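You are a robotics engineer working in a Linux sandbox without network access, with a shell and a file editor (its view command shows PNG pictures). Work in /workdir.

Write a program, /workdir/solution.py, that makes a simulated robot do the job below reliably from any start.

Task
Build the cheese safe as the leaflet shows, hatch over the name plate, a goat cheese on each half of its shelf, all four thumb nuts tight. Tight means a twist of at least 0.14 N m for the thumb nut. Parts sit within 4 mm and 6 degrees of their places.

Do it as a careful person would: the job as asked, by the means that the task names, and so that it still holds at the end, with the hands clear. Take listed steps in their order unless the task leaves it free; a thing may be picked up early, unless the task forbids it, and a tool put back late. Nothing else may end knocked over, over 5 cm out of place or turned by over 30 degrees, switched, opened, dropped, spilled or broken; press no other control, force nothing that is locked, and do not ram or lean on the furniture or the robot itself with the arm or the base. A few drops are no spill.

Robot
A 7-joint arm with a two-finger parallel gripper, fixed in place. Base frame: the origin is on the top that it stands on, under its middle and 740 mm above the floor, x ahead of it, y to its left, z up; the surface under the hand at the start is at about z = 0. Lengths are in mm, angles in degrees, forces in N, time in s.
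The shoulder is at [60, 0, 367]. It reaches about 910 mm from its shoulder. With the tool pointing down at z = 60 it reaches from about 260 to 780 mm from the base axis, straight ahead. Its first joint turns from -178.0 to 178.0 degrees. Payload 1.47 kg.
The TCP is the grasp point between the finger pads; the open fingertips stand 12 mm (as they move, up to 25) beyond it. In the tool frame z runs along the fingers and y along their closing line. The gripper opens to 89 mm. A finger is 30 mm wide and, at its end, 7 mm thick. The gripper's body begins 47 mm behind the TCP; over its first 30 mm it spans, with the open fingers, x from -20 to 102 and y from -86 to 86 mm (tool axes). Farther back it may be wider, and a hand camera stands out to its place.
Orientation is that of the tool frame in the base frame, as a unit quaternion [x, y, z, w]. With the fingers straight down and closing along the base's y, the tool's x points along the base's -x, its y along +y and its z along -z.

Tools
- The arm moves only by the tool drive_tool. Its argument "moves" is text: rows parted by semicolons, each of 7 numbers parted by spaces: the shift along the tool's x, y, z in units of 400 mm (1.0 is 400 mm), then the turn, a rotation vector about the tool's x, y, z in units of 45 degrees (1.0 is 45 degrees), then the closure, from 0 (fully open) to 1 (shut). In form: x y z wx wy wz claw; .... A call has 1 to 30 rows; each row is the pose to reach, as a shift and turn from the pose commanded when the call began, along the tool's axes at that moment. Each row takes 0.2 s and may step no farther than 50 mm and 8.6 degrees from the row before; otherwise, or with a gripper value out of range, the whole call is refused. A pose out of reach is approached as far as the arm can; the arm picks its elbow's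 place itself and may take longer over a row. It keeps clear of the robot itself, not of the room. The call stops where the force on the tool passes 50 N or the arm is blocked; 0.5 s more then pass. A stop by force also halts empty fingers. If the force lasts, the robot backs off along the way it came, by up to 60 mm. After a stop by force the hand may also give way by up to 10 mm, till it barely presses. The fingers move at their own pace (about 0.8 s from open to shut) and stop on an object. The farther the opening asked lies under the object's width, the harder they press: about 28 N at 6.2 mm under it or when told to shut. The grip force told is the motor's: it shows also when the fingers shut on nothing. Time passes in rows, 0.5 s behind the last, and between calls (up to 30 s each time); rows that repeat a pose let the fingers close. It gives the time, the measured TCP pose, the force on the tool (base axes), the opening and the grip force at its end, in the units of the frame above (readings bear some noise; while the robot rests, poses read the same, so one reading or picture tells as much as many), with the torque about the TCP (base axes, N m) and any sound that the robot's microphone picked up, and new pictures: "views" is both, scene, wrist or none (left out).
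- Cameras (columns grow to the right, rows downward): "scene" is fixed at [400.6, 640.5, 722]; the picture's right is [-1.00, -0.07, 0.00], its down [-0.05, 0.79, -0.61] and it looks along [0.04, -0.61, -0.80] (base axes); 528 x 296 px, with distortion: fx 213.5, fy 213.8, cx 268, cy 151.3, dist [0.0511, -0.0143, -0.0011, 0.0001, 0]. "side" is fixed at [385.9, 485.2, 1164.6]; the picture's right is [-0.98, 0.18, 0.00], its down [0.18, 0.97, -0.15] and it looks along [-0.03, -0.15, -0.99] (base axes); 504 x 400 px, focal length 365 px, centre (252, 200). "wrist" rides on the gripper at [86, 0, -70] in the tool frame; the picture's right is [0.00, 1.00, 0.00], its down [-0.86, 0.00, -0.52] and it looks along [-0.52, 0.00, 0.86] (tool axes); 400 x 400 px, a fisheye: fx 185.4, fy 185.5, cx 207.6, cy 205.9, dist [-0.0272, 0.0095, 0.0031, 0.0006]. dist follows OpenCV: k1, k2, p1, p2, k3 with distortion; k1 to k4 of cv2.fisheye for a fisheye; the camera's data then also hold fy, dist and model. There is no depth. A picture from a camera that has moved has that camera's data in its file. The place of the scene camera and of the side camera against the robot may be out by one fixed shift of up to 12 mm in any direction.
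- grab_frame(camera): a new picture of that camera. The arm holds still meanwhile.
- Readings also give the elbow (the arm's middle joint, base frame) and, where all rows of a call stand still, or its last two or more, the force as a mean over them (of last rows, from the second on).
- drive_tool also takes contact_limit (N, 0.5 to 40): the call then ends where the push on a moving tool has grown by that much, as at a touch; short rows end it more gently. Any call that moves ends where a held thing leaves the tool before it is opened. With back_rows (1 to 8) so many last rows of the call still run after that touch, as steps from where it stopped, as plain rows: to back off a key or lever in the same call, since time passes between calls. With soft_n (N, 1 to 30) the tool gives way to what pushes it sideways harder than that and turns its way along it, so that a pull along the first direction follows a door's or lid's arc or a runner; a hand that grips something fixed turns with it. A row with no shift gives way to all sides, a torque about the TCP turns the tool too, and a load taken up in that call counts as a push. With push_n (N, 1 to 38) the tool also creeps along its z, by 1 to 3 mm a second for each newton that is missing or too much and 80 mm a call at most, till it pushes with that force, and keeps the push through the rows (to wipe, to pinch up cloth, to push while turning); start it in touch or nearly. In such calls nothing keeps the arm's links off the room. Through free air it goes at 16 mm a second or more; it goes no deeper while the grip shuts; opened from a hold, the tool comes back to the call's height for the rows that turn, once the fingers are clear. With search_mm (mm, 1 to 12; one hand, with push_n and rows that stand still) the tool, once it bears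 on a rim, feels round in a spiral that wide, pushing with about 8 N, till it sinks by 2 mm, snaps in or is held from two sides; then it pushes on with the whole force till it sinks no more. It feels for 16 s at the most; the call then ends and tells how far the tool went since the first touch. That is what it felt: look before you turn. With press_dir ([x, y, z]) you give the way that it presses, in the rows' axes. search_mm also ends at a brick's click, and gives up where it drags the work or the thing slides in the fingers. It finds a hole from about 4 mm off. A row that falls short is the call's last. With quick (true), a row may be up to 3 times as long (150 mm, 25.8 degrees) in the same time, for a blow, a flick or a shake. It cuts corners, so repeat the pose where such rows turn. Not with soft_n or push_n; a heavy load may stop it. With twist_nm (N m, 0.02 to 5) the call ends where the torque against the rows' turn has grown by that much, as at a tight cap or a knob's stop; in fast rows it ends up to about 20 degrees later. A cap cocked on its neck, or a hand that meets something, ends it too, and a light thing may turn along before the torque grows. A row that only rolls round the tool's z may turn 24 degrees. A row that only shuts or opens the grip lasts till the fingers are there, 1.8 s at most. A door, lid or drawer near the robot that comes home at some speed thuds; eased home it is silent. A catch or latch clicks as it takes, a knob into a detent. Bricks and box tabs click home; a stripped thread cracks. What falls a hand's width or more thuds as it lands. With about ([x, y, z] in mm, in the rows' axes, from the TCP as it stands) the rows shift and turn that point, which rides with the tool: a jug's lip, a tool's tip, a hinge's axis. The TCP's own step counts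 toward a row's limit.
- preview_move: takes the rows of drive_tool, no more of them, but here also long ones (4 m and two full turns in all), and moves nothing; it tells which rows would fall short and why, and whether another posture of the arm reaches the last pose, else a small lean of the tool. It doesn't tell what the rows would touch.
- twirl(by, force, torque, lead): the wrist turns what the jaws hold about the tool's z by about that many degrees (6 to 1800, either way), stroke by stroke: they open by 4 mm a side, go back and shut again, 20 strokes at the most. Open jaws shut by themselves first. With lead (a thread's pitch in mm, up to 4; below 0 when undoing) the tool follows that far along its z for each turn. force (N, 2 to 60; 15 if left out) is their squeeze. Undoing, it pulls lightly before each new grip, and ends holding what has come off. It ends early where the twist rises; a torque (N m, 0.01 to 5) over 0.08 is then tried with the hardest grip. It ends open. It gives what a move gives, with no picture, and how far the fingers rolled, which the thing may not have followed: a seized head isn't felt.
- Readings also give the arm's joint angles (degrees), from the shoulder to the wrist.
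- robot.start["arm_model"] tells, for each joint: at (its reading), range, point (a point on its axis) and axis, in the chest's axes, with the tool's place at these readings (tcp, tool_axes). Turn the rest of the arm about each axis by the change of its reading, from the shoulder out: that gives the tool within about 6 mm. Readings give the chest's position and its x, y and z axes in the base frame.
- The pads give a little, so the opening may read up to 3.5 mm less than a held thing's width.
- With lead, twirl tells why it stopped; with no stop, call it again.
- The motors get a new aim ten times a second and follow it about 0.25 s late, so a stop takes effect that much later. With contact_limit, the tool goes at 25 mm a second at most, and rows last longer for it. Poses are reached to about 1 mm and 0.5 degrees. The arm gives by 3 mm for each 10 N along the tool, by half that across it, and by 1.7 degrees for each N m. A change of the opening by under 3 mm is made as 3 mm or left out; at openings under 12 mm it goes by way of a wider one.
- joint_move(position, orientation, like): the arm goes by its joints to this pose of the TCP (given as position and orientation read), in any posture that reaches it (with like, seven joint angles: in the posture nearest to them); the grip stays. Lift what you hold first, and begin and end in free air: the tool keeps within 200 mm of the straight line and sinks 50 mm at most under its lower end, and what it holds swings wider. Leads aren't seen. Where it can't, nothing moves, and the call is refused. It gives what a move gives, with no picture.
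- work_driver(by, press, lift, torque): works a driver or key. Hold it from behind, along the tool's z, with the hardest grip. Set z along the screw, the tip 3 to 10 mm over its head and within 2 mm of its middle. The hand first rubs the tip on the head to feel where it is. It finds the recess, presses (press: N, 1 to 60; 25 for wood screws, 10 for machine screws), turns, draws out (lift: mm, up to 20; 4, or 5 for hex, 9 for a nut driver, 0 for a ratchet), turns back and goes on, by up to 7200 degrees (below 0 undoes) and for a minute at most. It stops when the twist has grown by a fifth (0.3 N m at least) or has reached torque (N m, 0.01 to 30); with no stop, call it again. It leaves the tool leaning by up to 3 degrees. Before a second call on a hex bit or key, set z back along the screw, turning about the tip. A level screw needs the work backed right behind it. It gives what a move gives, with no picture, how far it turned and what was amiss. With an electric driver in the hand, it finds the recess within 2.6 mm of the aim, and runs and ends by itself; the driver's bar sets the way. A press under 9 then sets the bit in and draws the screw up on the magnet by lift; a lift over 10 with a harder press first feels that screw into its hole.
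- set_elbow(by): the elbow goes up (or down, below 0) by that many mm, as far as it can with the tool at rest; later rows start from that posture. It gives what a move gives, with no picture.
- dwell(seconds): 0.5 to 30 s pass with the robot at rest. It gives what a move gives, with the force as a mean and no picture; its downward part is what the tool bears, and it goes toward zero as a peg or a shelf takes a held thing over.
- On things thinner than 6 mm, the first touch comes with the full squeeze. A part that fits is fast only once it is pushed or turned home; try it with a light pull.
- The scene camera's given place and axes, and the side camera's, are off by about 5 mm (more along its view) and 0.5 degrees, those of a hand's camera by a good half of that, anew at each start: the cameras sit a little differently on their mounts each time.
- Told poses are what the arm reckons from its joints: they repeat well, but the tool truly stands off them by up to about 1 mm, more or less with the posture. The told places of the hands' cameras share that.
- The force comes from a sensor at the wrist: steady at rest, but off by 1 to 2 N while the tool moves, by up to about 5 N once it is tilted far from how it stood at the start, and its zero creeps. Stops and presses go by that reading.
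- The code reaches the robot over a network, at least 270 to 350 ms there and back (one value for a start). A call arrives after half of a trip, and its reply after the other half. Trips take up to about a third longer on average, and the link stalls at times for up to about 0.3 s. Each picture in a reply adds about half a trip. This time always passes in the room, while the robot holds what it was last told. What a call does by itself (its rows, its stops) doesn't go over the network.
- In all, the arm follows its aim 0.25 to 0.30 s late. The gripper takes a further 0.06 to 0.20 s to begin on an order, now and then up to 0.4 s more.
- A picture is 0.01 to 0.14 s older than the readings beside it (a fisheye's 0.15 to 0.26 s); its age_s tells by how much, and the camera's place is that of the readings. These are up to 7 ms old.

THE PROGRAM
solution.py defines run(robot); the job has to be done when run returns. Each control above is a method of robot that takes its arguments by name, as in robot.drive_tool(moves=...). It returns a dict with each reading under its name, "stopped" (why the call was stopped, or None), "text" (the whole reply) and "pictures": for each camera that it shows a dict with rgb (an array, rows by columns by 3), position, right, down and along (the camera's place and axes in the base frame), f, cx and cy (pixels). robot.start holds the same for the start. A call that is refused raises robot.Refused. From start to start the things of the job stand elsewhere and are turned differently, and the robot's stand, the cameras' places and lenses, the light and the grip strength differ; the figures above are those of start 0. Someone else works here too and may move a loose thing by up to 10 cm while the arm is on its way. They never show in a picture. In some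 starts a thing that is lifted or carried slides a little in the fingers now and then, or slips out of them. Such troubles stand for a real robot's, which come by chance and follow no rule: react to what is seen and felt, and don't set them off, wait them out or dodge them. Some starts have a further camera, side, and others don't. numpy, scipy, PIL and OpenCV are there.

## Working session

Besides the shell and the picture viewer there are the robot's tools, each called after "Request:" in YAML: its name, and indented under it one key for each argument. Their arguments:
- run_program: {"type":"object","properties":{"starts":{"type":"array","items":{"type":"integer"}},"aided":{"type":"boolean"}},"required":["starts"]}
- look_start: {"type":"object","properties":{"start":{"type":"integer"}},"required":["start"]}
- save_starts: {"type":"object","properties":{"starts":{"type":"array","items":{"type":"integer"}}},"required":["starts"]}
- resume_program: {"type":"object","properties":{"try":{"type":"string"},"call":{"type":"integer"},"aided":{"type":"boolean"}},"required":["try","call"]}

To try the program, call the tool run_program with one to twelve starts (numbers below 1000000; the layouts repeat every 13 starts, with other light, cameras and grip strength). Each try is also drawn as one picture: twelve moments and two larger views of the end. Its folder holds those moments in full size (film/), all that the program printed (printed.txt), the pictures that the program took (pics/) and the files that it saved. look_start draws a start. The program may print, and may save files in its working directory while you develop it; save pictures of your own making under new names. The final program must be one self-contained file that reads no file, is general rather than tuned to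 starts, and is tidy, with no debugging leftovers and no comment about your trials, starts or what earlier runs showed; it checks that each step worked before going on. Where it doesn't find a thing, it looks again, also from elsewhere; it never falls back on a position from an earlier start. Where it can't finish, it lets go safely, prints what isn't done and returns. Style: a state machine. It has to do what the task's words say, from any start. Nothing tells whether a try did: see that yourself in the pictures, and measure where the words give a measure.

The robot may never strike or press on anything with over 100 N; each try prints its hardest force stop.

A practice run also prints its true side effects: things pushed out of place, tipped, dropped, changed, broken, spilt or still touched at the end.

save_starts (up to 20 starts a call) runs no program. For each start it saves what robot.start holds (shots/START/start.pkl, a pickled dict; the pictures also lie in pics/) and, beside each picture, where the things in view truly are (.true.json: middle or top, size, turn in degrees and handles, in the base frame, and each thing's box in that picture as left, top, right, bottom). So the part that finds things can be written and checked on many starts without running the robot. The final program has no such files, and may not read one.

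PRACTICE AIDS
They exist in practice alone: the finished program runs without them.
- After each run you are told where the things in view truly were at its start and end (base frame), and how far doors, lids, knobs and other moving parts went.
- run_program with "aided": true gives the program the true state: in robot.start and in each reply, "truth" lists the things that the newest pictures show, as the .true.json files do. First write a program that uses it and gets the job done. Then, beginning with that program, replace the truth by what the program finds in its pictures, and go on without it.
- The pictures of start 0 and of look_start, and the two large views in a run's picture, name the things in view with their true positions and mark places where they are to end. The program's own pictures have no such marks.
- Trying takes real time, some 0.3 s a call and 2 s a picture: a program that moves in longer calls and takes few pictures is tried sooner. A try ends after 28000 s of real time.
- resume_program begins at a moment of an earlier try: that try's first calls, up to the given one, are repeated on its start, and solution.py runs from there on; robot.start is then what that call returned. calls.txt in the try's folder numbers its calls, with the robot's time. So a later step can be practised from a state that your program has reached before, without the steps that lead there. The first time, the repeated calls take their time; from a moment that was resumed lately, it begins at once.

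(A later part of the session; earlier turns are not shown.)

```bash
cd /workdir; cat src/a_head.py src/b_shape.py src/c_parts.py
```

```text
"""Builds the cheese safe of the leaflet.

A state machine (class Builder) works through the leaflet's steps. Parts are found and measured by fitting edge
models to pictures of the wrist camera, moves are planned against those models, and joints are made by touch.
Lengths are in mm, angles in degrees, forces in N; a pose is a 4 x 4 matrix.
"""
import copy
import enum
import functools
import itertools
import math
from collections import Counter, namedtuple

import cv2
import numpy as np
from scipy import ndimage
from scipy.spatial import cKDTree
from scipy.spatial.transform import Rotation

X, Y, Z = np.eye(3)
LEVEL = np.eye(4)


class Trouble(Exception):
    """A step did not work as planned."""


# ---------------------------------------------------------------- poses

def unit(v):
    v = np.asarray(v, float)
    return v / np.maximum(np.linalg.norm(v, axis=-1, keepdims=True), 1e-12)


def pose(rot=None, at=(0, 0, 0)):
    T = np.eye(4)
    if rot is not None:
        T[:3, :3] = rot
    T[:3, 3] = at
    return T


def shift(x=0.0, y=0.0, z=0.0):
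    return pose(None, (x, y, z))


def turn(axis, degrees):
    return pose(Rotation.from_rotvec(np.asarray(axis, float) * math.radians(degrees)).as_matrix())


def flat(x, y, yaw, z=0.0):
    return shift(x, y, z) @ turn(Z, yaw)


def inverse(T):
    return np.linalg.inv(T)


def apply(T, points):
    return np.asarray(points, float) @ T[:3, :3].T + T[:3, 3]


def twist(v):
    """The pose for a shift v[:3] and a rotation vector v[3:] in radians."""
    return pose(Rotation.from_rotvec(v[3:]).as_matrix(), v[:3])


def untwist(T):
    return np.r_[T[:3, 3], Rotation.from_matrix(T[:3, :3]).as_rotvec()]


def apart(A, B):
    """Distance and angle between two poses."""
    v = untwist(inverse(A) @ B)
    return np.linalg.norm(v[:3]), math.degrees(np.linalg.norm(v[3:]))


def blend(A, B, share):
    return A @ twist(untwist(inverse(A) @ B) * share)


def bearing(v):
    return math.degrees(math.atan2(v[1], v[0]))


def angle(a, b):
    return math.degrees(math.acos(np.clip(unit(a) @ unit(b), -1, 1)))


def wrap(degrees, period=360.0):
    return (degrees + period / 2) % period - period / 2


def levelled(T):
    """The pose turned about its origin, the short way, until its z axis points straight up."""
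    axis = np.cross(T[:3, 2], Z)
    return pose(turn(unit(axis), angle(T[:3, 2], Z))[:3, :3] @ T[:3, :3], T[:3, 3])


def about(pivot, T):
    """The motion T, carried out about a pivot instead of the origin."""
    return shift(*pivot) @ T @ shift(*-np.asarray(pivot, float))


def downward(at, yaw, lean=0.0):
    """A tool pose with the fingers down, the camera on the side `yaw`, the fingertips swung to that side by `lean`."""
    return flat(at[0], at[1], yaw, at[2]) @ turn(X, 180) @ turn(Y, lean)


# ---------------------------------------------------------------- models of the things

class Shape:
    """Solids (boxes and cylinders along z) with points on the edges that a picture shows of them.

    A shape with a tint is found by its outline alone, as a patch that is yellower (1) or paler (-1) than wood."""

    def __init__(self, name, step, tint=0):
        self.name, self.step, self.tint = name, step, tint
        self.boxes = np.zeros((0, 2, 3))
        self.cylinders = np.zeros((0, 5))
        self.points, self.tangents = np.zeros((0, 3)), np.zeros((0, 3))
        self.limbs, self.spans, self.ids = np.zeros(0), np.zeros(0), np.zeros(0, int)
        self.mirrors = [LEVEL]  # the motions that leave the thing looking the same
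        self.colour, self.painted, self.unpainted = None, np.zeros((0, 3)), np.zeros((0, 3))

    def box(self, x0, x1, y0, y1, z0, z1):
        self.boxes = np.concatenate([self.boxes, np.sort([[[x0, y0, z0], [x1, y1, z1]]], axis=1)])

    def cylinder(self, x, y, radius, z0, z1):
        self.cylinders = np.vstack([self.cylinders, [x, y, radius, z0, z1]])

    def _add(self, points, tangents, span, limb=0.0):
        n = len(points)
        self.ids = np.r_[self.ids, np.full(n, self.ids.max(initial=-1) + 1)]
        self.points = np.vstack([self.points, points])
        self.tangents = np.vstack([self.tangents, np.broadcast_to(tangents, (n, 3))])
        self.limbs, self.spans = np.r_[self.limbs, np.full(n, limb)], np.r_[self.spans, np.full(n, span)]

    def line(self, a, b, step=None, limb=0.0):
        a, b = np.array(a, float), np.array(b, float)
        length = np.linalg.norm(b - a)
        n = max(1, int(length / (step or self.step) + 0.37))
        self._add(a + np.outer((np.arange(n) + 0.5) / n, b - a), unit(b - a), length / n, limb)

    def loop(self, corners, z, step=None):
        for a, b in zip(corners, corners[1:] + corners[:1]):
            self.line((*a, z), (*b, z), step)

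    def prism(self, corners, z0, z1, step=None):
        self.loop(corners, z0, step)
        self.loop(corners, z1, step)
        for corner in corners:
            self.line((*corner, z0), (*corner, z1), step)

    def ring(self, x, y, radius, z, n):
        a = np.arange(n) * 2 * np.pi / n
        self._add(np.c_[x + radius * np.cos(a), y + radius * np.sin(a), np.full(n, z)],
                  np.c_[-np.sin(a), np.cos(a), np.zeros(n)], 2 * np.pi * radius / n)

    def sides(self, x, y, radius, z0, z1, step=None):
        """The two outlines of a cylinder, which move with the point of view."""
        for side in (1, -1):
            self.line((x, y, z0), (x, y, z1), step, side * radius)

    def paint(self, colour, inside, outside=()):
        """Points that show the thing's colour, and points beside it that do not."""
        self.colour, self.painted, self.unpainted = colour, np.reshape(inside, (-1, 3)), np.reshape(outside, (-1, 3))

    def edges(self, eye):
        """The edge points as seen from `eye`."""
        if not self.limbs.any():
            return self.points
        across = unit(np.cross(self.tangents, eye - self.points))
        return self.points + across * self.limbs[:, None]

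    def hides(self, eye, points, slack=0.25):
        """Which of the points have a solid between them and `eye`."""
        ray = points - eye
        ray = np.where(np.abs(ray) < 1e-9, 1e-9, ray)
        end = (1 - 0.6 / np.linalg.norm(ray, axis=1))[:, None]
        hidden = np.zeros(len(points), bool)
        if len(self.boxes):
            t0 = (self.boxes[:, 0] + slack - eye) / ray[:, None]
            t1 = (self.boxes[:, 1] - slack - eye) / ray[:, None]
            enter, leave = np.minimum(t0, t1).max(2), np.maximum(t0, t1).min(2)
            hidden |= ((enter < leave) & (enter < end) & (leave > 0)).any(1)
        if len(self.cylinders):
            c = self.cylinders
            offset = eye[:2] - c[:, :2]
            a, b = (ray[:, :2] ** 2).sum(1)[:, None], ray[:, :2] @ offset.T
            gap = b * b - a * ((offset ** 2).sum(1) - (c[:, 2] - slack) ** 2)
            root = np.sqrt(np.maximum(gap, 0))
            t0, t1 = (c[:, 3] + slack - eye[2]) / ray[:, 2:], (c[:, 4] - slack - eye[2]) / ray[:, 2:]
            enter = np.maximum((-b - root) / a, np.minimum(t0, t1))
            leave = np.minimum((-b + root) / a, np.maximum(t0, t1))
            hidden |= ((gap > 0) & (enter < leave) & (enter < end) & (leave > 0)).any(1)
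        return hidden

    def inner_side(self, eye, points, tangents):
        """For edge points on the outline, the side (1 or -1) on which the solids lie; 0 for other points."""
        ray = points - eye
        across = unit(np.cross(tangents, ray)) * 1.3
        return self.hides(eye, eye + 2 * (ray + across)).astype(int) - self.hides(eye, eye + 2 * (ray - across))

    def distance(self, points):
        """Signed distance from the points to the solids."""
        best = np.full(points.shape[:-1], 1e4)
        beyond = [np.abs(points - (lo + hi) / 2) - (hi - lo) / 2 for lo, hi in self.boxes]
        beyond += [np.stack([np.hypot(points[..., 0] - x, points[..., 1] - y) - r,
                             np.abs(points[..., 2] - (z0 + z1) / 2) - (z1 - z0) / 2], -1)
                   for x, y, r, z0, z1 in self.cylinders]
        for d in beyond:
            best = np.minimum(best, np.linalg.norm(np.maximum(d, 0), axis=-1) + np.minimum(d.max(-1), 0))
        return best

    def finish(self):
        c = self.cylinders
        self.low = np.vstack([self.boxes[:, 0], np.c_[c[:, :2] - c[:, 2:3], c[:, 3]]]).min(0)
        self.high = np.vstack([self.boxes[:, 1], np.c_[c[:, :2] + c[:, 2:3], c[:, 4]]]).max(0)
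        self.middle, self.radius = (self.low + self.high) / 2, np.linalg.norm(self.high - self.low) / 2
        self.skin = self._skin()
        return self

    def _skin(self, step=9):
        """Points spread over the solids' surface."""
        def spread(a, b):
            return np.linspace(a, b, math.ceil((b - a) / step) + 1)
        points = [list(itertools.product(*map(spread, lo, hi))) for lo, hi in self.boxes]
        points += [oval(r, r, z, math.ceil(r)) + (x, y, 0) for x, y, r, z0, z1 in self.cylinders for z in spread(z0, z1)]
        points = np.vstack(points)
        points = points[self.distance(points) > -0.1]
        order = np.argsort(-np.linalg.norm(points - self.middle, axis=1))
        return points[order][np.unique(np.round(points[order] / (0.8 * step)), axis=0, return_index=True)[1]]


def rectangle(x0, x1, y0, y1):
    return [(x0, y0), (x1, y0), (x1, y1), (x0, y1)]


def oval(x, y, z, n=12):
    a = np.arange(n) * 2 * np.pi / n
    return np.c_[x * np.cos(a), y * np.sin(a), np.full(n, z)]


def border(x, y, z):
    return [(a * x, b * y, z) for a in (-1, -0.5, 0, 0.5, 1) for b in (-1, -0.5, 0, 0.5, 1) if max(abs(a), abs(b)) == 1]


ROD_X, ROD_Y, ROD_TOP = 90.0, 62.0, 184.0
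SOCKET_FLOOR, DECK = 20.0, 25.0
POST_HEIGHT, SCREEN_HEIGHT, HATCH_HEIGHT, SHELF_PLATE, ROOF_PLATE, NUT_HEIGHT = 145.0, 66.0, 174.0, 8.0, 10.0, 28.0
LONG, SHORT, THICK = 78.6, 50.6, 3.9
SLOT_FLOOR, RACK_TOP, TRAY_TOP = 6.0, 28.0, 20.0
RACK_SLOTS, TRAY_SOCKETS = np.arange(-120.0, 121, 40), (-96.0, -32.0, 32.0, 96.0)
CORNERS = ((-1, -1), (1, -1), (1, 1), (-1, 1))


def base_shape():
    s, half = Shape('base', 6), 15.8
    s.box(-114, 114, -86, 86, 4, SOCKET_FLOOR)
    s.box(half - ROD_X, ROD_X - half, -86, 86, 4, DECK)
    s.box(-114, 114, half - ROD_Y, ROD_Y - half, 4, DECK)
    s.prism(rectangle(-114, 114, -86, 86), 4, DECK)
    for side in (1, -1):
        s.box(side * 114, side * (ROD_X + half), -86, 86, 4, DECK)
        s.box(-114, 114, side * 86, side * (ROD_Y + half), 4, DECK)
    for a, b in CORNERS:
        x, y = a * ROD_X, b * ROD_Y
        s.loop(rectangle(x - half, x + half, y - half, y + half), DECK)
        s.loop(rectangle(x - half, x + half, y - half, y + half), SOCKET_FLOOR)
        s.cylinder(x, y, 2.75, SOCKET_FLOOR, ROD_TOP)
        s.sides(x, y, 2.75, 40, 160, 12)
        s.sides(x, y, 2.75, 172, 182, 3)
    s.paint('slate', border(107, 79, DECK), border(126, 98, DECK))
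    return s.finish()


def post_shape():
    """The grooves are in the faces toward +x and +y."""
    s, h, w, d = Shape('post', 4), 15.0, 4.6, 10.5
    s.box(-h, d, -h, d, 0, POST_HEIGHT)
    for corner in ((-h, h, -h, -w), (-h, -w, -h, h), (w, h, w, h)):
        s.box(*corner, 0, POST_HEIGHT)
    outline = [(-h, -h), (h, -h), (h, -w), (d, -w), (d, w), (h, w), (h, h), (w, h), (w, d), (-w, d), (-w, h), (-h, h)]
    for z in (0, POST_HEIGHT):
        s.loop(outline, z)
        s.ring(0, 0, 5.15, z, 12)
    for corner in outline:
        s.line((*corner, 0), (*corner, POST_HEIGHT), 10)
    s.mirrors.append(about((0, 0, POST_HEIGHT / 2), turn(unit(X + Y), 180)))
    return s.finish()


def panel_shape(name, half, height):
    s = Shape(name, 5)
    s.box(-half, half, -THICK, THICK, 0, height)
    for a, b in CORNERS:
        s.line((a * half, b * THICK, 0), (a * half, b * THICK, height))
        s.line((-half, a * THICK, max(b, 0) * height), (half, a * THICK, max(b, 0) * height))
        s.line((a * half, -2.7, max(b, 0) * height), (a * half, 2.7, max(b, 0) * height), 1.3)
    s.mirrors.append(turn(Z, 180))
    return s.finish()


def hatch_shape():
    """The brass pull is on the face toward -y."""
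    s = panel_shape('hatch', LONG, HATCH_HEIGHT)
    s.mirrors = [LEVEL]
    s.loop(rectangle(-21.5, 21.5, -THICK - 2, -THICK), 170)
    return s


def shelf_shape():
    s, x, y, back, front = Shape('shelf', 6), 74.4, 46.4, 66.0, -57.0
    s.box(-94, 94, -y, y, 0, SHELF_PLATE)
    s.box(-x, x, front, back, 0, SHELF_PLATE)
    s.prism([(-x, front), (x, front), (x, -y), (94, -y), (94, y), (x, y), (x, back), (-x, back), (-x, y), (-94, y),
             (-94, -y), (-x, -y)], 0, SHELF_PLATE)
    s.box(-5.6, 5.6, -40, 40, 0, 33)
    s.prism(rectangle(-5.6, 5.6, -40, 40), SHELF_PLATE, 33)
    return s.finish()


def roof_shape():
    s, x, y, ear, notch = Shape('roof', 6), 109.3, 81.2, 80.4, -57.0
    s.box(-x, x, notch, y, 0, ROOF_PLATE)
    for side in (1, -1):
        s.box(side * ear, side * x, -y, y, 0, ROOF_PLATE)
    for a, b in CORNERS:
        s.ring(a * ROD_X, b * ROD_Y, 3.6, ROOF_PLATE, 10)
    s.prism([(-x, -y), (-ear, -y), (-ear, notch), (ear, notch), (ear, -y), (x, -y), (x, y), (-x, y)], 0, ROOF_PLATE)
    s.box(-38.5, 38.5, -6.6, 6.6, 31.5, 43)
    s.prism(rectangle(-38.5, 38.5, -6.6, 6.6), 31.5, 43)
    s.paint('green', border(100, 50, ROOF_PLATE))
    return s.finish()


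def nut_shape():
    s, neck = Shape('nut', 2.5, tint=1), 11.5
    s.cylinder(0, 0, 8, 0, neck + 1)
    s.cylinder(0, 0, 10, neck, NUT_HEIGHT)
    s.sides(0, 0, 8, 0, neck)
    s.sides(0, 0, 10, neck, NUT_HEIGHT)
    for radius, z in ((8, 0), (10, neck), (10, NUT_HEIGHT)):
        s.ring(0, 0, radius, z, 16)
    s.mirrors = [turn(Z, a) for a in range(0, 360, 30)]
    return s.finish()


def cheese_shape():
    s = Shape('cheese', 4, tint=-1)
    s.cylinder(0, 0, 25, 5, 25)
    s.cylinder(0, 0, 21, 0, 30)
    s.sides(0, 0, 25, 5, 25)
    for radius, z in ((21, 30), (25, 25), (25, 5)):
        s.ring(0, 0, radius, z, 28)
    s.mirrors = [turn(Z, a) for a in range(0, 360, 30)]
    return s.finish()


def block_shape(name, x, y, height, step=8, colour='wood'):
    s = Shape(name, step)
    s.paint(colour, border(x - 8, y - 8, height))
    s.box(-x, x, -y, y, 0, height)
    s.prism(rectangle(-x, x, -y, y), 0, height)
    return s.finish()


def tray_shape():
    s, half = Shape('tray', 5), 15.7
    s.box(-122, 122, -27, 27, 0, SLOT_FLOOR)
    s.prism(rectangle(-122, 122, -27, 27), 0, TRAY_TOP)
    for side in (1, -1):
        s.box(-122, 122, side * half, side * 27, 0, TRAY_TOP)
    for x in TRAY_SOCKETS:
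        s.loop(rectangle(x - half, x + half, -half, half), TRAY_TOP)
    walls = [-122] + [x + side * half for x in TRAY_SOCKETS for side in (-1, 1)] + [122]
    for x0, x1 in zip(walls[::2], walls[1::2]):
        s.box(x0, x1, -27, 27, 0, TRAY_TOP)
    return s.finish()


def rack_shape(filled):
    """The block whose slots hold the panels across its x axis, with or without their top edges."""
    s = block_shape('rack', 138, 92, RACK_TOP)
    for x, panel in zip(RACK_SLOTS, RACKED if filled else ()):
        s.loop(rectangle(x - THICK, x + THICK, panel.low[0], panel.high[0]), SLOT_FLOOR + panel.high[2], 8)
    return s


def leaflet_shape():
    """A card that faces -y, with the prop behind it; it stands as LEANING_BACK has it."""
    s, x, top = Shape('leaflet', 15), 211.0, 302.0
    s.box(-x, x, 0.5, 6, 0, top)
    s.box(-170, 170, 6, 170, 0, 200)
    corners = [(-x, 0, 0), (x, 0, 0), (x, 0, top), (-x, 0, top)]
    for a, b in zip(corners, corners[1:] + corners[:1]):
        s.line(a, b)
    s.paint('paper', [(u, 0, z) for z in (12, 150, 290) for u in np.linspace(12 - x, x - 12, 7)],
            [(u, 0, z) for z in (12, 150, 290) for u in (-x - 15, x + 15)]
            + [(u, y, z) for y, z in ((-18, -16), (0, 330)) for u in (-150, 0, 150)])
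    return s.finish()


BASE, POST, SHELF, ROOF, NUT, CHEESE = base_shape(), post_shape(), shelf_shape(), roof_shape(), nut_shape(), cheese_shape()
LONG_SCREEN, SHORT_SCREEN = panel_shape('long screen', LONG, SCREEN_HEIGHT), panel_shape('short screen', SHORT, SCREEN_HEIGHT)
HATCH = hatch_shape()
RACKED = [SHORT_SCREEN] * 4 + [LONG_SCREEN] * 2 + [HATCH]
PLAIN_POST = block_shape('post', 15, 15, POST_HEIGHT, 5)
TRAY, BOARD, LEAFLET = tray_shape(), block_shape('board', 75, 31, 8, colour='board'), leaflet_shape()
RACK, FULL_RACK = rack_shape(False), rack_shape(True)
LEANING_BACK = shift(z=5.4) @ turn(X, -30)
```

```bash
cd /workdir; cat src/d_vision.py src/e_find.py
```

```text
# ---------------------------------------------------------------- pictures

CAMERA = pose(np.array([[0, 1, 0], [-0.8566, 0, -0.516], [-0.516, 0, 0.8566]]).T, (86.4, 0, -70))
# redness and its spread, yellowness and its spread, least brightness against the table
COLOURS = {'wood': (0.1, 0.05, 0.2, 0.09, 0), 'slate': (-0.02, 0.03, -0.01, 0.05, 0), 'green': (-0.06, 0.04, 0.09, 0.07, 0),
           'cheese': (0.02, 0.035, 0.085, 0.04, 0.8), 'paper': (0, 0.03, 0, 0.05, 0.8), 'brass': (0.12, 0.12, 0.65, 0.3, 0),
           'board': (0.145, 0.03, 0.235, 0.07, 0)}
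EDGE_BIAS = 0.2  # pixels by which light and bevels shift a whole edge


class View:
    """A picture of the wrist camera. `mount` is shared by all views: the camera's true pose against its told one."""

    def __init__(self, picture, opening, mount):
        self.told = pose(Rotation.from_matrix(np.array([picture[k] for k in ('right', 'down', 'along')]).T).as_matrix(),
                         picture['position'])
        self.focal = np.array([picture['f'], picture.get('fy', picture['f'])])
        self.centre = np.array([picture['cx'], picture['cy']])
        self.lens = np.array(picture['dist'], float)
        self.mount, self.opening = mount, opening
        self.tool = self.told @ inverse(CAMERA)
        rgb = picture['rgb'].astype(np.float32)
        h, w = rgb.shape[:2]
        white = np.median(rgb[int(0.87 * h):int(0.95 * h), int(0.4 * w):int(0.6 * w)].reshape(-1, 3), axis=0)
        self.rgb = rgb * (white.mean() / np.maximum(white, 1)).astype(np.float32)
        self.mask()
        grey = self.rgb.mean(2)
        grain = np.abs(grey - cv2.GaussianBlur(grey, (0, 0), 1.2))[self.usable]
        self.light = float(np.percentile(grey[self.usable], 70))
        self.grain = max(0.5, 1.5 * float(np.median(grain)))

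    def yellow(self):
        """How yellow each pixel is: about 0.15 for cheese, 0.4 for wood and 0.7 for brass, whose glints are filled in."""
        _, green, blue = cv2.GaussianBlur(self.rgb, (0, 0), 0.6).transpose(2, 0, 1)
        return cv2.morphologyEx((green - blue) / (green + 8), cv2.MORPH_CLOSE, np.ones((3, 3), np.uint8))

    def likeness(self, colour):
        """How like the named colour each pixel is, from 0 to 1."""
        red, green, blue = cv2.GaussianBlur(self.rgb, (0, 0), 0.7).transpose(2, 0, 1) + 2
        redness, yellowness = (red - green) / (red + green), (green - blue) / (green + blue)
        warm, warm_spread, yellow, yellow_spread, least_light = COLOURS[colour]
        if colour == 'board':  # it is only a little redder than the table
            table = self.likeness('wood') > 0.5
            warm += np.median(redness[table]) - COLOURS['wood'][0] if table.any() else 0
        away = ((redness - warm) / warm_spread) ** 2 + ((yellowness - yellow) / yellow_spread) ** 2
        return np.clip(8 * (green / self.light - least_light), 0, 1) / (1 + away ** 2)

    @property
    def pose(self):
        return self.told @ self.mount

    @property
    def eye(self):
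        return self.pose[:3, 3]

    def mask(self):
        """Marks where the picture shows the room: inside the lens's circle and not the hand."""
        mask = np.zeros(self.rgb.shape[:2], np.uint8)
        cv2.circle(mask, (int(round(self.centre[0])), int(round(self.centre[1]))), int(1.09 * self.focal[0]), 1, -1)
        for solid in hand_outline(self.opening):
            hull = cv2.convexHull(self.project(apply(self.tool, solid)).astype(np.float32))
            cv2.fillConvexPoly(mask, np.round(hull * 8).astype(np.int32), 0, shift=3)
        self.usable = cv2.erode(mask, np.ones((5, 5), np.uint8), borderValue=0).astype(bool)

    def _stretch(self, theta):
        t = theta * theta
        return 1 + t * (self.lens[0] + t * (self.lens[1] + t * (self.lens[2] + t * self.lens[3])))

    def pixels(self, local):
        """Pixels of points given in the camera's frame."""
        r = np.hypot(local[..., 0], local[..., 1]) + 1e-9
        theta = np.minimum(np.arctan2(r, local[..., 2]), 1.6)
        return local[..., :2] * (theta * self._stretch(theta) / r)[..., None] * self.focal + self.centre

    def project(self, points):
        return self.pixels(apply(inverse(self.pose), points))

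    def rays(self, pixels):
        xy = (np.asarray(pixels, float) - self.centre) / self.focal
        r = np.linalg.norm(xy, axis=-1, keepdims=True) + 1e-9
        theta = r
        for _ in range(6):
            theta = r / self._stretch(theta)
        return np.concatenate([xy / r * np.sin(theta), np.cos(theta)], -1) @ self.pose[:3, :3].T

    def on_level(self, pixels, z):
        rays = self.rays(pixels)
        return self.eye + rays * ((z - self.eye[2]) / np.minimum(rays[..., 2:], -1e-3))

    def shows(self, pixels):
        h, w = self.usable.shape
        return self.usable[np.clip(np.round(pixels[..., 1]), 0, h - 1).astype(int),
                           np.clip(np.round(pixels[..., 0]), 0, w - 1).astype(int)]

    def sample(self, pixels, image=None):
        """Values of the picture (or of an image made from it) at the pixels."""
        image = self.rgb if image is None else image
        grid = np.asarray(pixels, np.float32).reshape(-1, 2)
        n, width = len(grid), 1024
        grid = np.pad(grid, ((0, -n % width if n else width), (0, 0))).reshape(-1, width, 2)
        values = cv2.remap(image, grid, None, cv2.INTER_LINEAR, borderMode=cv2.BORDER_REPLICATE)
        return values.reshape((-1,) + image.shape[2:])[:n].reshape(pixels.shape[:-1] + image.shape[2:])

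    def open_to(self, points, things):
        """Which points none of the things hides."""
        seen = np.ones(len(points), bool)
        for thing in things:
            back = inverse(thing.pose)
            eye, local = apply(back, self.eye), apply(back, points)
            ray = local - eye
            along = np.clip(((thing.shape.middle - eye) * ray).sum(1) / (ray * ray).sum(1), 0, 1)
            near = seen & (np.linalg.norm(eye + ray * along[:, None] - thing.shape.middle, axis=1) < thing.shape.radius)
            if near.any():
                seen[near] = ~thing.shape.hides(eye, local[near])
        return seen


def hand_outline(opening):
    """Convex solids, in the tool's frame, that cover what the wrist camera sees of the hand."""
    half, tip = opening / 2, fingertip(opening)
    solids = [list(itertools.product((-20, 27), (-56, 56), (-120, -46)))]
    for side in (1, -1):
        solids.append([(x, side * (half + y), tip - z) for x in (-15, 15.5)
                       for y, z in ((0, 0), (6, 0), (9.5, 8), (15, 14), (15, 44), (0, 44))])
        solids.append([(x, side * y, z) for x in (-14, 14.5)
                       for y, z in ((half + 17, tip - 38), (half - 1, tip - 42), (half / 2 - 2, -50),
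                                    (54 + 0.4 * opening, -38 - 0.25 * opening), (50, -75))])
    return [np.array(solid, float) for solid in solids]


def fingertip(opening):
    """How far the fingertips stand beyond the TCP at this opening."""
    return np.interp(opening, (0, 15, 30, 48, 70, 89), (25, 24.8, 23.8, 21.6, 17.3, 12))


class Thing:
    """A shape at a pose. `carrier` is the thing that it sits in, if any."""

    def __init__(self, shape, T, carrier=None):
        self.shape, self.pose, self.carrier = shape, T, carrier

    @property
    def middle(self):
        return apply(self.pose, self.shape.middle)

    @property
    def skin(self):
        return apply(self.pose, self.shape.skin)

    def distance(self, points):
        return self.shape.distance(apply(inverse(self.pose), points))

    def gap(self, other):
        """The room between two things, below zero where they run into one another."""
        between = np.linalg.norm(self.middle - other.middle) - self.shape.radius - other.shape.radius
        return between if between > 60 else min(self.distance(other.skin).min(), other.distance(self.skin).min())


class Match:
    """The edges of a thing's model, each paired with the likeliest edge across it in one view."""

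    def __init__(self, thing, view, reach, others=()):
        shape, T = thing.shape, thing.pose
        eye = apply(inverse(T), view.eye)
        local = shape.edges(eye)
        world = apply(T, local)
        pixels = view.project(world)
        index = np.flatnonzero(view.shows(pixels))
        index = index[~shape.hides(eye, local[index])]
        index = index[view.open_to(world[index], [other for other in others if other is not thing])]
        along = view.project(world[index] + shape.tangents[index] @ T[:3, :3].T * 0.1) - pixels[index]
        span = np.linalg.norm(along, axis=1) * 10 * shape.spans[index]
        inside = shape.inner_side(eye, local[index], shape.tangents[index]) if shape.tint else np.ones(len(index))
        keep = (span > 0.8) & (inside != 0)
        index, along, span, inside = index[keep], unit(along[keep]), span[keep], inside[keep]
        self.view, self.index, self.local, self.pixels = view, index, local[index], pixels[index]
        self.normal = along[:, ::-1] * (1, -1) * inside[:, None]
        self.count, self.share = len(index), np.minimum(span, 5) / 5
        if not self.count:
            self.offset = self.weight = self.strength = np.zeros(0)
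            return
        self._search(shape.tint, along, span, reach)
        ids = shape.ids[index]
        gap = self.pixels[None] - self.pixels[:, None]
        across = np.abs((gap * self.normal[:, None]).sum(2))
        crowded = ((np.abs((gap * along[:, None]).sum(2)) < np.maximum(span, 2)[None] * 0.6)
                   & (np.abs(along @ along.T) > 0.9) & (ids[None] != ids[:, None]))
        doubt = (crowded * across * np.exp(-0.5 * (across / 1.6) ** 2)).max(1)
        self.weight = self.share * (self.strength > 0) / (0.2 ** 2 + (0.9 / np.maximum(self.strength, 1)) ** 2 + doubt ** 2)
        self.weight /= 1 + EDGE_BIAS ** 2 * np.bincount(ids, self.weight)[ids]

    def _search(self, tint, along, span, reach):
        view = self.view
        steps = np.arange(-math.ceil(2 * reach) - 3, math.ceil(2 * reach) + 4) * 0.5
        spread = np.clip(span / 2, 0.6, 2.5)[:, None] * np.linspace(-1, 1, 5)
        grid = (self.pixels[:, None, None] + self.normal[:, None, None] * steps[:, None, None]
                + along[:, None, None] * spread[:, None, :, None])
        if tint:
            strip = tint * view.sample(grid, view.yellow).mean(2)
            slope = np.maximum(strip[:, 3:] - strip[:, :-3], 0) / 1.5
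            strength = slope / (0.012 + 0.003 * view.grain)
        else:
            strip = view.sample(grid).mean(2)
            slope = np.linalg.norm(strip[:, 3:] - strip[:, :-3], axis=2) / 1.5
            strength = slope / (0.7 * view.grain + 0.008 * (strip[:, 3:] + strip[:, :-3]).mean(2))
        before, middle, after, strength, steps = slope[:, :-2], slope[:, 1:-1], slope[:, 2:], strength[:, 1:-1], steps[1:-4] + 0.75
        peaks = (middle >= before) & (middle > after) & view.shows(self.pixels[:, None] + self.normal[:, None] * steps[:, None])
        merit = peaks * np.sqrt(np.minimum(strength, 12)) * (strength > 1) * np.exp(-0.5 * (steps / (0.6 * reach)) ** 2)
        best = np.arange(self.count), merit.argmax(1)
        bend = np.minimum(before[best] - 2 * middle[best] + after[best], -1e-6)
        self.offset = steps[best[1]] + np.clip(0.25 * (before[best] - after[best]) / bend, -0.25, 0.25)
        self.strength = np.where(merit[best] > 0, strength[best], 0)

    def agreement(self, tolerance=0.8):
        """Summed over the visible edges: how well a clear edge of the picture lies on each."""
        return float((self.share * np.clip(self.strength / 2 - 0.5, 0, 1) * np.exp(-0.5 * (self.offset / tolerance) ** 2)).sum())

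    def rates(self, T, seat=LEVEL):
        """Errors in pixels with the thing at T @ seat, and how they change with a twist of T and with one of the camera."""
        to_camera, local = inverse(self.view.pose) @ T, apply(seat, self.local)
        point = apply(to_camera, local)
        pixels = self.view.pixels(point)
        rate = np.stack([((self.view.pixels(point + 0.01 * axis) - pixels) * self.normal).sum(1) * 100 for axis in np.eye(3)], 1)
        own = rate @ to_camera[:3, :3]
        error = self.offset - ((pixels - self.pixels) * self.normal).sum(1)
        return error, np.c_[own, np.cross(local, own)], -np.c_[rate, np.cross(point, rate)]


def stiffness(T, shifts, turns, frame=None):
    """Information matrix for a twist of the pose T, from its play along and about the axes of `frame` (level ones, if left out)."""
    seen = inverse(pose(None, T[:3, 3]) if frame is None else frame) @ T
    R = seen[:3, :3]
    change = np.block([[R, np.cross(seen[:3, 3], R.T).T], [0 * R, R]]) / np.r_[shifts, np.radians(turns)][:, None]
    return change.T @ change


ON_TABLE = ((30, 30, 0.4), (0.1, 0.1, 20))
SEATED = ((1.5, 1, 0.5), (1, 0.3, 1))


def fit(thing, views, others=(), reaches=(4, 3, 2, 1.5), play=ON_TABLE, frame=None):
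    """Moves a thing, with those of the others that it carries, onto its edges in the views. Returns their support."""
    prior, info = thing.pose, stiffness(thing.pose, *play, frame)
    seats = [(part, inverse(thing.pose) @ part.pose) for part in with_riders(thing, others)]
    for reach in reaches:
        matches = [(match, seat) for part, seat in seats for view in views if (match := Match(part, view, reach, others)).count]
        for scale in (0.6, 0.4, 0.3):
            A, b = info.copy(), -info @ untwist(inverse(prior) @ thing.pose)
            for match, seat in matches:
                error, rate, _ = match.rates(thing.pose, seat)
                weight = match.weight / (1 + (error / (scale * reach)) ** 2) ** 2
                A += rate.T @ (rate * weight[:, None])
                b += rate.T @ (weight * error)
            thing.pose = thing.pose @ twist(np.linalg.solve(A, b))
        for part, seat in seats:
            part.pose = thing.pose @ seat
    return support(thing, views, others)


def with_riders(thing, others):
    return [thing] + [other for other in others if other.carrier is thing]


def support(thing, views, others=(), tolerance=0.8):
    """The share of a thing's visible edges that the views bear out."""
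    matches = [Match(part, view, 1.5 * tolerance + 0.3, others) for part in with_riders(thing, others) for view in views]
    return sum(m.agreement(tolerance) for m in matches) / (sum(m.share.sum() for m in matches) + 4)


def open_hand_shape():
    """The edges of the fully open hand that the wrist camera sees."""
    s = Shape('open hand', 2)
    for a, b, step in (((-13.54, 44.26, 8), (-13.53, 44.15, -22), 2), ((-11, 44.55, 10.28), (9.99, 44.46, 10.15), 2),
                       ((14.52, 47.81, 10.83), (14.55, 51.21, 10.85), 1), ((16.04, 51.26, 9.52), (16.24, 51.24, -2.48), 2),
                       ((12.27, 55.12, -7.94), (12.04, 55.37, -24.93), 2), ((25.34, 2, -47.46), (24.94, 28, -47.59), 2),
                       ((25.04, 47.46, -56), (24.65, 48.71, -62.93), 1), ((25.38, 37.15, -48.62), (24.71, 43.83, -51), 1)):
        for side in (1, -1):
            s.line(np.multiply(a, (1, side, 1)), np.multiply(b, (1, side, 1)), step)
    return s


def calibrate(views, things=()):
    """Fits the camera's mount to the open hand, which stands still in all views, and to things that rest on the table."""
    mount, steady = views[0].mount, copy.copy(views[0])
    steady.rgb, steady.usable, steady.grain = np.mean([view.rgb for view in views], 0), np.ones_like(steady.usable), 1.0
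    hand = Thing(open_hand_shape(), steady.tool)

    def agreement(guess, tolerance):
        mount[:] = guess
        return Match(hand, steady, tolerance + 1).agreement(tolerance)

    def refined(guess):
        mount[:] = guess
        for reach in (3, 3, 2, 2, 1.5, 1.5, 1.5):
            adjust_mount(hand, steady, views, things, reach)
        return mount.copy()

    guesses = [mount.copy()]
    if not things:
        offsets = itertools.product(np.arange(-4.5, 5, 1.5), np.arange(-6, 7, 1.5), np.arange(-14, 15, 2))
        guesses = sorted((shift(*offset) for offset in offsets), key=lambda guess: -agreement(guess, 1.5))[:16]
    mount[:] = max(map(refined, guesses), key=lambda guess: agreement(guess, 0.4))
    for view in views:
        view.mask()


def adjust_mount(hand, steady, views, things, reach):
    """One step of the joint fit of the mount and the things' poses."""
    mount, play, n = steady.mount, np.r_[2, 2, 5, np.radians([0.3] * 3)], 6 + 6 * len(things)
    A, b = np.zeros((n, n)), np.zeros(n)
    A[:6, :6], b[:6] = np.diag(1 / play ** 2), -untwist(mount) / play ** 2
    sightings = [(hand, steady, np.arange(6), 1)]
    for i, thing in enumerate(things):
        own, info = np.arange(6) + 6 + 6 * i, stiffness(thing.pose, (30, 30, 1), (0.25, 0.25, 20))
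        A[np.ix_(own, own)] += info
        b[own] -= info @ untwist(inverse(flat(*thing.pose[:2, 3], bearing(thing.pose[:3, 0]))) @ thing.pose)
        sightings += [(thing, view, np.r_[0:6, own], 0.05) for view in nearest_views(views, thing.middle, 8)]
    for thing, view, unknowns, trust in sightings:
        match = Match(thing, view, reach, () if thing is hand else things)
        if match.count:
            error, rate, camera_rate = match.rates(thing.pose)
            J = np.c_[camera_rate, rate][:, :len(unknowns)]
            weight = trust * match.weight / (1 + (error / (0.45 * reach)) ** 2) ** 2
            A[np.ix_(unknowns, unknowns)] += J.T @ (J * weight[:, None])
            b[unknowns] += J.T @ (weight * error)
    step = np.linalg.solve(A, b).reshape(-1, 6)
    mount[:] = mount @ twist(step[0])
    for thing, change in zip(things, step[1:]):
        thing.pose = thing.pose @ twist(change)


# ---------------------------------------------------------------- finding things

class Maps:
    """Maps of level planes: the edges and colours on which the views agree there, in a square round `centre`."""

    def __init__(self, views, centre, half, step):
        self.views, self.step, self.size = views, step, 8 * math.ceil(half / step / 4)
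        self.origin = np.asarray(centre[:2], float) - (self.size - 1) / 2 * step
        self.edges, self.colours = functools.cache(self._edges), functools.cache(self._colours)

    def _fused(self, z, images, feature=lambda plane: plane):
        coarse = (np.arange(self.size // 8) * 8 + 3.5) * self.step
        points = np.stack(np.broadcast_arrays(self.origin[0] + coarse, self.origin[1] + coarse[:, None], z), -1)
        fused, total = 0, 0.02
        for view, image in zip(self.views, images):
            pixels = cv2.resize(view.project(points).astype(np.float32), (self.size,) * 2)
            nearness = (300 / np.linalg.norm(points - view.eye, axis=-1)) ** 4 * (view.eye[2] > z + 30)
            weight = cv2.resize(nearness.astype(np.float32), (self.size,) * 2)
            weight *= cv2.remap(view.usable.view(np.uint8), pixels, None, cv2.INTER_NEAREST)
            fused, total = fused + weight * feature(cv2.remap(image, pixels, None, cv2.INTER_LINEAR)), total + weight
        return fused / total

    def _edges(self, z):
        """The edges at the height z as a complex map with doubled angles, split into its two parts."""
        def slope(plane):
            plane = cv2.GaussianBlur(plane, (0, 0), 0.8)
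            across = cv2.Sobel(plane, -1, 1, 0) + 1j * cv2.Sobel(plane, -1, 0, 1)
            return across / np.hypot(np.abs(across), np.float32(0.2))
        edge = self._fused(z, (np.log(view.rgb[..., 0] + view.rgb[..., 1] + 40) for view in self.views), slope) ** 2
        return [cv2.GaussianBlur(np.ascontiguousarray(part), (0, 0), 0.8) for part in (edge.real, edge.imag)]

    def _colours(self, colour, z):
        return self._fused(z, (view.likeness(colour) for view in self.views))

    def colour_at(self, colour, z, points):
        cells = ((np.asarray(points)[..., :2] - self.origin) / self.step).reshape(-1, 2)
        return ndimage.map_coordinates(self.colours(colour, z), cells.T[::-1], order=1).reshape(np.shape(points)[:-1])

    def _terms(self, shape, rest, heights):
        """The shape as a sum of shifted maps: for each its place, a key for the map, a weight and the edge's normal."""
        terms = []
        for point, tangent, span in zip(apply(rest, shape.points), shape.tangents @ rest[:3, :3].T, shape.spans):
            z = min(heights, key=lambda height: abs(height - point[2]))
            if abs(z - point[2]) < 4 and abs(tangent[2]) < 0.3:
                terms.append([complex(*point[:2]), z, span, complex(-tangent[1], tangent[0])])
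        length = sum(term[2] for term in terms)
        for term in terms:
            term[2] /= length
        for points, sign in ((shape.painted, 1), (shape.unpainted, -1)):
            terms += [[complex(x, y), round(z), 0.6 * sign / len(points), None] for x, y, z in apply(rest, points)]
        return terms

    def peaks(self, shape, rest, heights, count, period=360.0):
        """The likeliest poses `flat(x, y, yaw) @ rest` of a shape, going by its colour and its edges at these heights."""
        terms, n = self._terms(shape, rest, heights), self.size
        radius = max(abs(term[0]) for term in terms)
        pad = int(radius / self.step) + 2
        padded = functools.cache(lambda z, plain: [np.pad(part, pad) for part in
                                                   ([self.colours(shape.colour, z)] if plain else self.edges(z))])
        best, best_yaw = np.full((n, n), -1, np.float32), np.zeros((n, n), np.float32)
        for yaw in np.linspace(0, period, math.ceil(math.radians(period) * max(radius, 25) / (2.5 * self.step)), endpoint=False):
            spin, score = np.exp(1j * math.radians(yaw)), np.zeros((n, n), np.float32)
            for spot, z, weight, normal in terms:
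                row, column = pad + round((spot * spin).imag / self.step), pad + round((spot * spin).real / self.step)
                doubled = 1 if normal is None else (normal * spin) ** 2
                for part, factor in zip(padded(z, normal is None), (doubled.real, doubled.imag)):
                    cv2.scaleAdd(part[row:row + n, column:column + n], factor * weight, score, score)
            best_yaw[score > best] = yaw
            best = np.maximum(best, score)
        rows, columns = np.nonzero(best == cv2.dilate(best, np.ones((2 * int(12 / self.step) + 1,) * 2, np.uint8)))
        order = np.argsort(-best[rows, columns])[:count]
        return [(float(best[r, c]), Thing(shape, flat(*(self.origin + np.array([c, r]) * self.step), best_yaw[r, c]) @ rest))
                for r, c in zip(rows[order], columns[order])]


def nearest_views(views, point, count):
    """The views that show the point from nearest."""
    showing = [view for view in views if view.shows(view.project(point))]
    return sorted(showing, key=lambda view: np.linalg.norm(view.eye - point))[:count]


def lying(shape, height, tilt=90.0):
    """The pose of a thing on its side, its z axis along x, its middle at that height over the origin."""
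    return shift(z=height) @ turn(Y, tilt) @ shift(*-shape.middle)


def upright(thing):
    return abs(thing.pose[2, 2]) > 0.8


def spot_shape(colour, inside, outside, z):
    s = Shape('spot', 1)
    s.paint(colour, oval(inside, inside, z, 6), oval(outside, outside, z))
    return s


# for each kind of thing: what to search with, how that rests, the heights of its edges, its period in yaw, and how the thing rests
SEARCHES = {
    BASE: [(BASE, LEVEL, [DECK], 180, LEVEL)],
    ROOF: [(ROOF, LEVEL, [10, 43], 360, LEVEL)],
    SHELF: [(SHELF, LEVEL, [8, 33], 360, LEVEL)],
    RACK: [(FULL_RACK, LEVEL, [RACK_TOP, 72, 180], 360, LEVEL)],
    TRAY: [(TRAY, LEVEL, [TRAY_TOP], 180, LEVEL)],
    BOARD: [(BOARD, LEVEL, [8], 180, LEVEL)],
    LEAFLET: [(LEAFLET, LEANING_BACK, [5, 267], 360, LEVEL)],
    POST: [(PLAIN_POST, shift(z=3), [148], 90, LEVEL), (PLAIN_POST, lying(POST, 15), [30], 180, LEVEL),
           (PLAIN_POST, lying(POST, 32, 82), [38, 47, 56], 360, LEVEL)],
    CHEESE: [(spot_shape('cheese', 14, 38, 30), LEVEL, [], 1, shift(z=4))],
    NUT: [(spot_shape('brass', 4, 24, 12), LEVEL, [], 1, lying(NUT, 10))],
}


def variants(thing):
    """The poses that a coarse search cannot tell from the thing's."""
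    shape, T = thing.shape, thing.pose
    if shape is POST:
        return [T @ turn(Z, a) for a in range(0, 360, 90)]
    if shape in (ROOF, SHELF):
        return [T, T @ turn(Z, 180)]
    if shape is NUT:
        x, y, z = thing.middle
        ground = flat(x, y, 0, z - (14 if upright(thing) else 10))
        return [ground @ turn(Z, yaw) @ lying(NUT, 10) for yaw in range(0, 360, 30)] + [ground @ lying(NUT, 14, a) for a in (0, 180)]
    return [T]


def settle(thing, views, others, reaches=(4, 3, 2, 1.5)):
    """Fits a thing that rests on the table or on something low, with the play that this leaves it."""
    shape = thing.shape
    if shape is CHEESE:
        return fit(thing, views, others, reaches, ((20, 20, 4), (10, 10, 0.01)))
    if shape in (POST, NUT) and not upright(thing):
        turns = (2, 5, 20) if shape is POST else (0.01, 3, 20)
        return fit(thing, views, others, reaches, ((15, 15, 4 if shape is POST else 1.5), turns),
                   pose(turn(Z, bearing(thing.pose[:3, 2]))[:3, :3], thing.middle))
    return fit(thing, views, others, reaches, ((20, 20, 2), (0.4, 0.4, 20)))


def rested(thing, others):
    """The thing, raised if it is over the cheese board."""
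    over = any(other.shape is BOARD and other.distance(thing.middle * (1, 1, 0)) < 0.1 for other in others)
    return Thing(thing.shape, shift(z=BOARD.high[2] - thing.skin[:, 2].min()) @ thing.pose) if over else thing


def collide(thing, other):
    return other.distance(thing.middle) < 0 or thing.gap(other) < -7.5


def search(shape, maps, others, count):
    """The likeliest things of a kind that the maps show where nothing else is, each with its score."""
    found = []
    for pattern, rest, heights, period, final in SEARCHES[shape]:
        guesses = ((score, rested(Thing(shape, peak.pose @ final), others)) for score, peak in maps.peaks(pattern, rest, heights, 400, period))
        found += itertools.islice((guess for guess in guesses if not any(collide(guess[1], other) for other in others)), count)
    return sorted(found, key=lambda pair: -pair[0])[:count]
```

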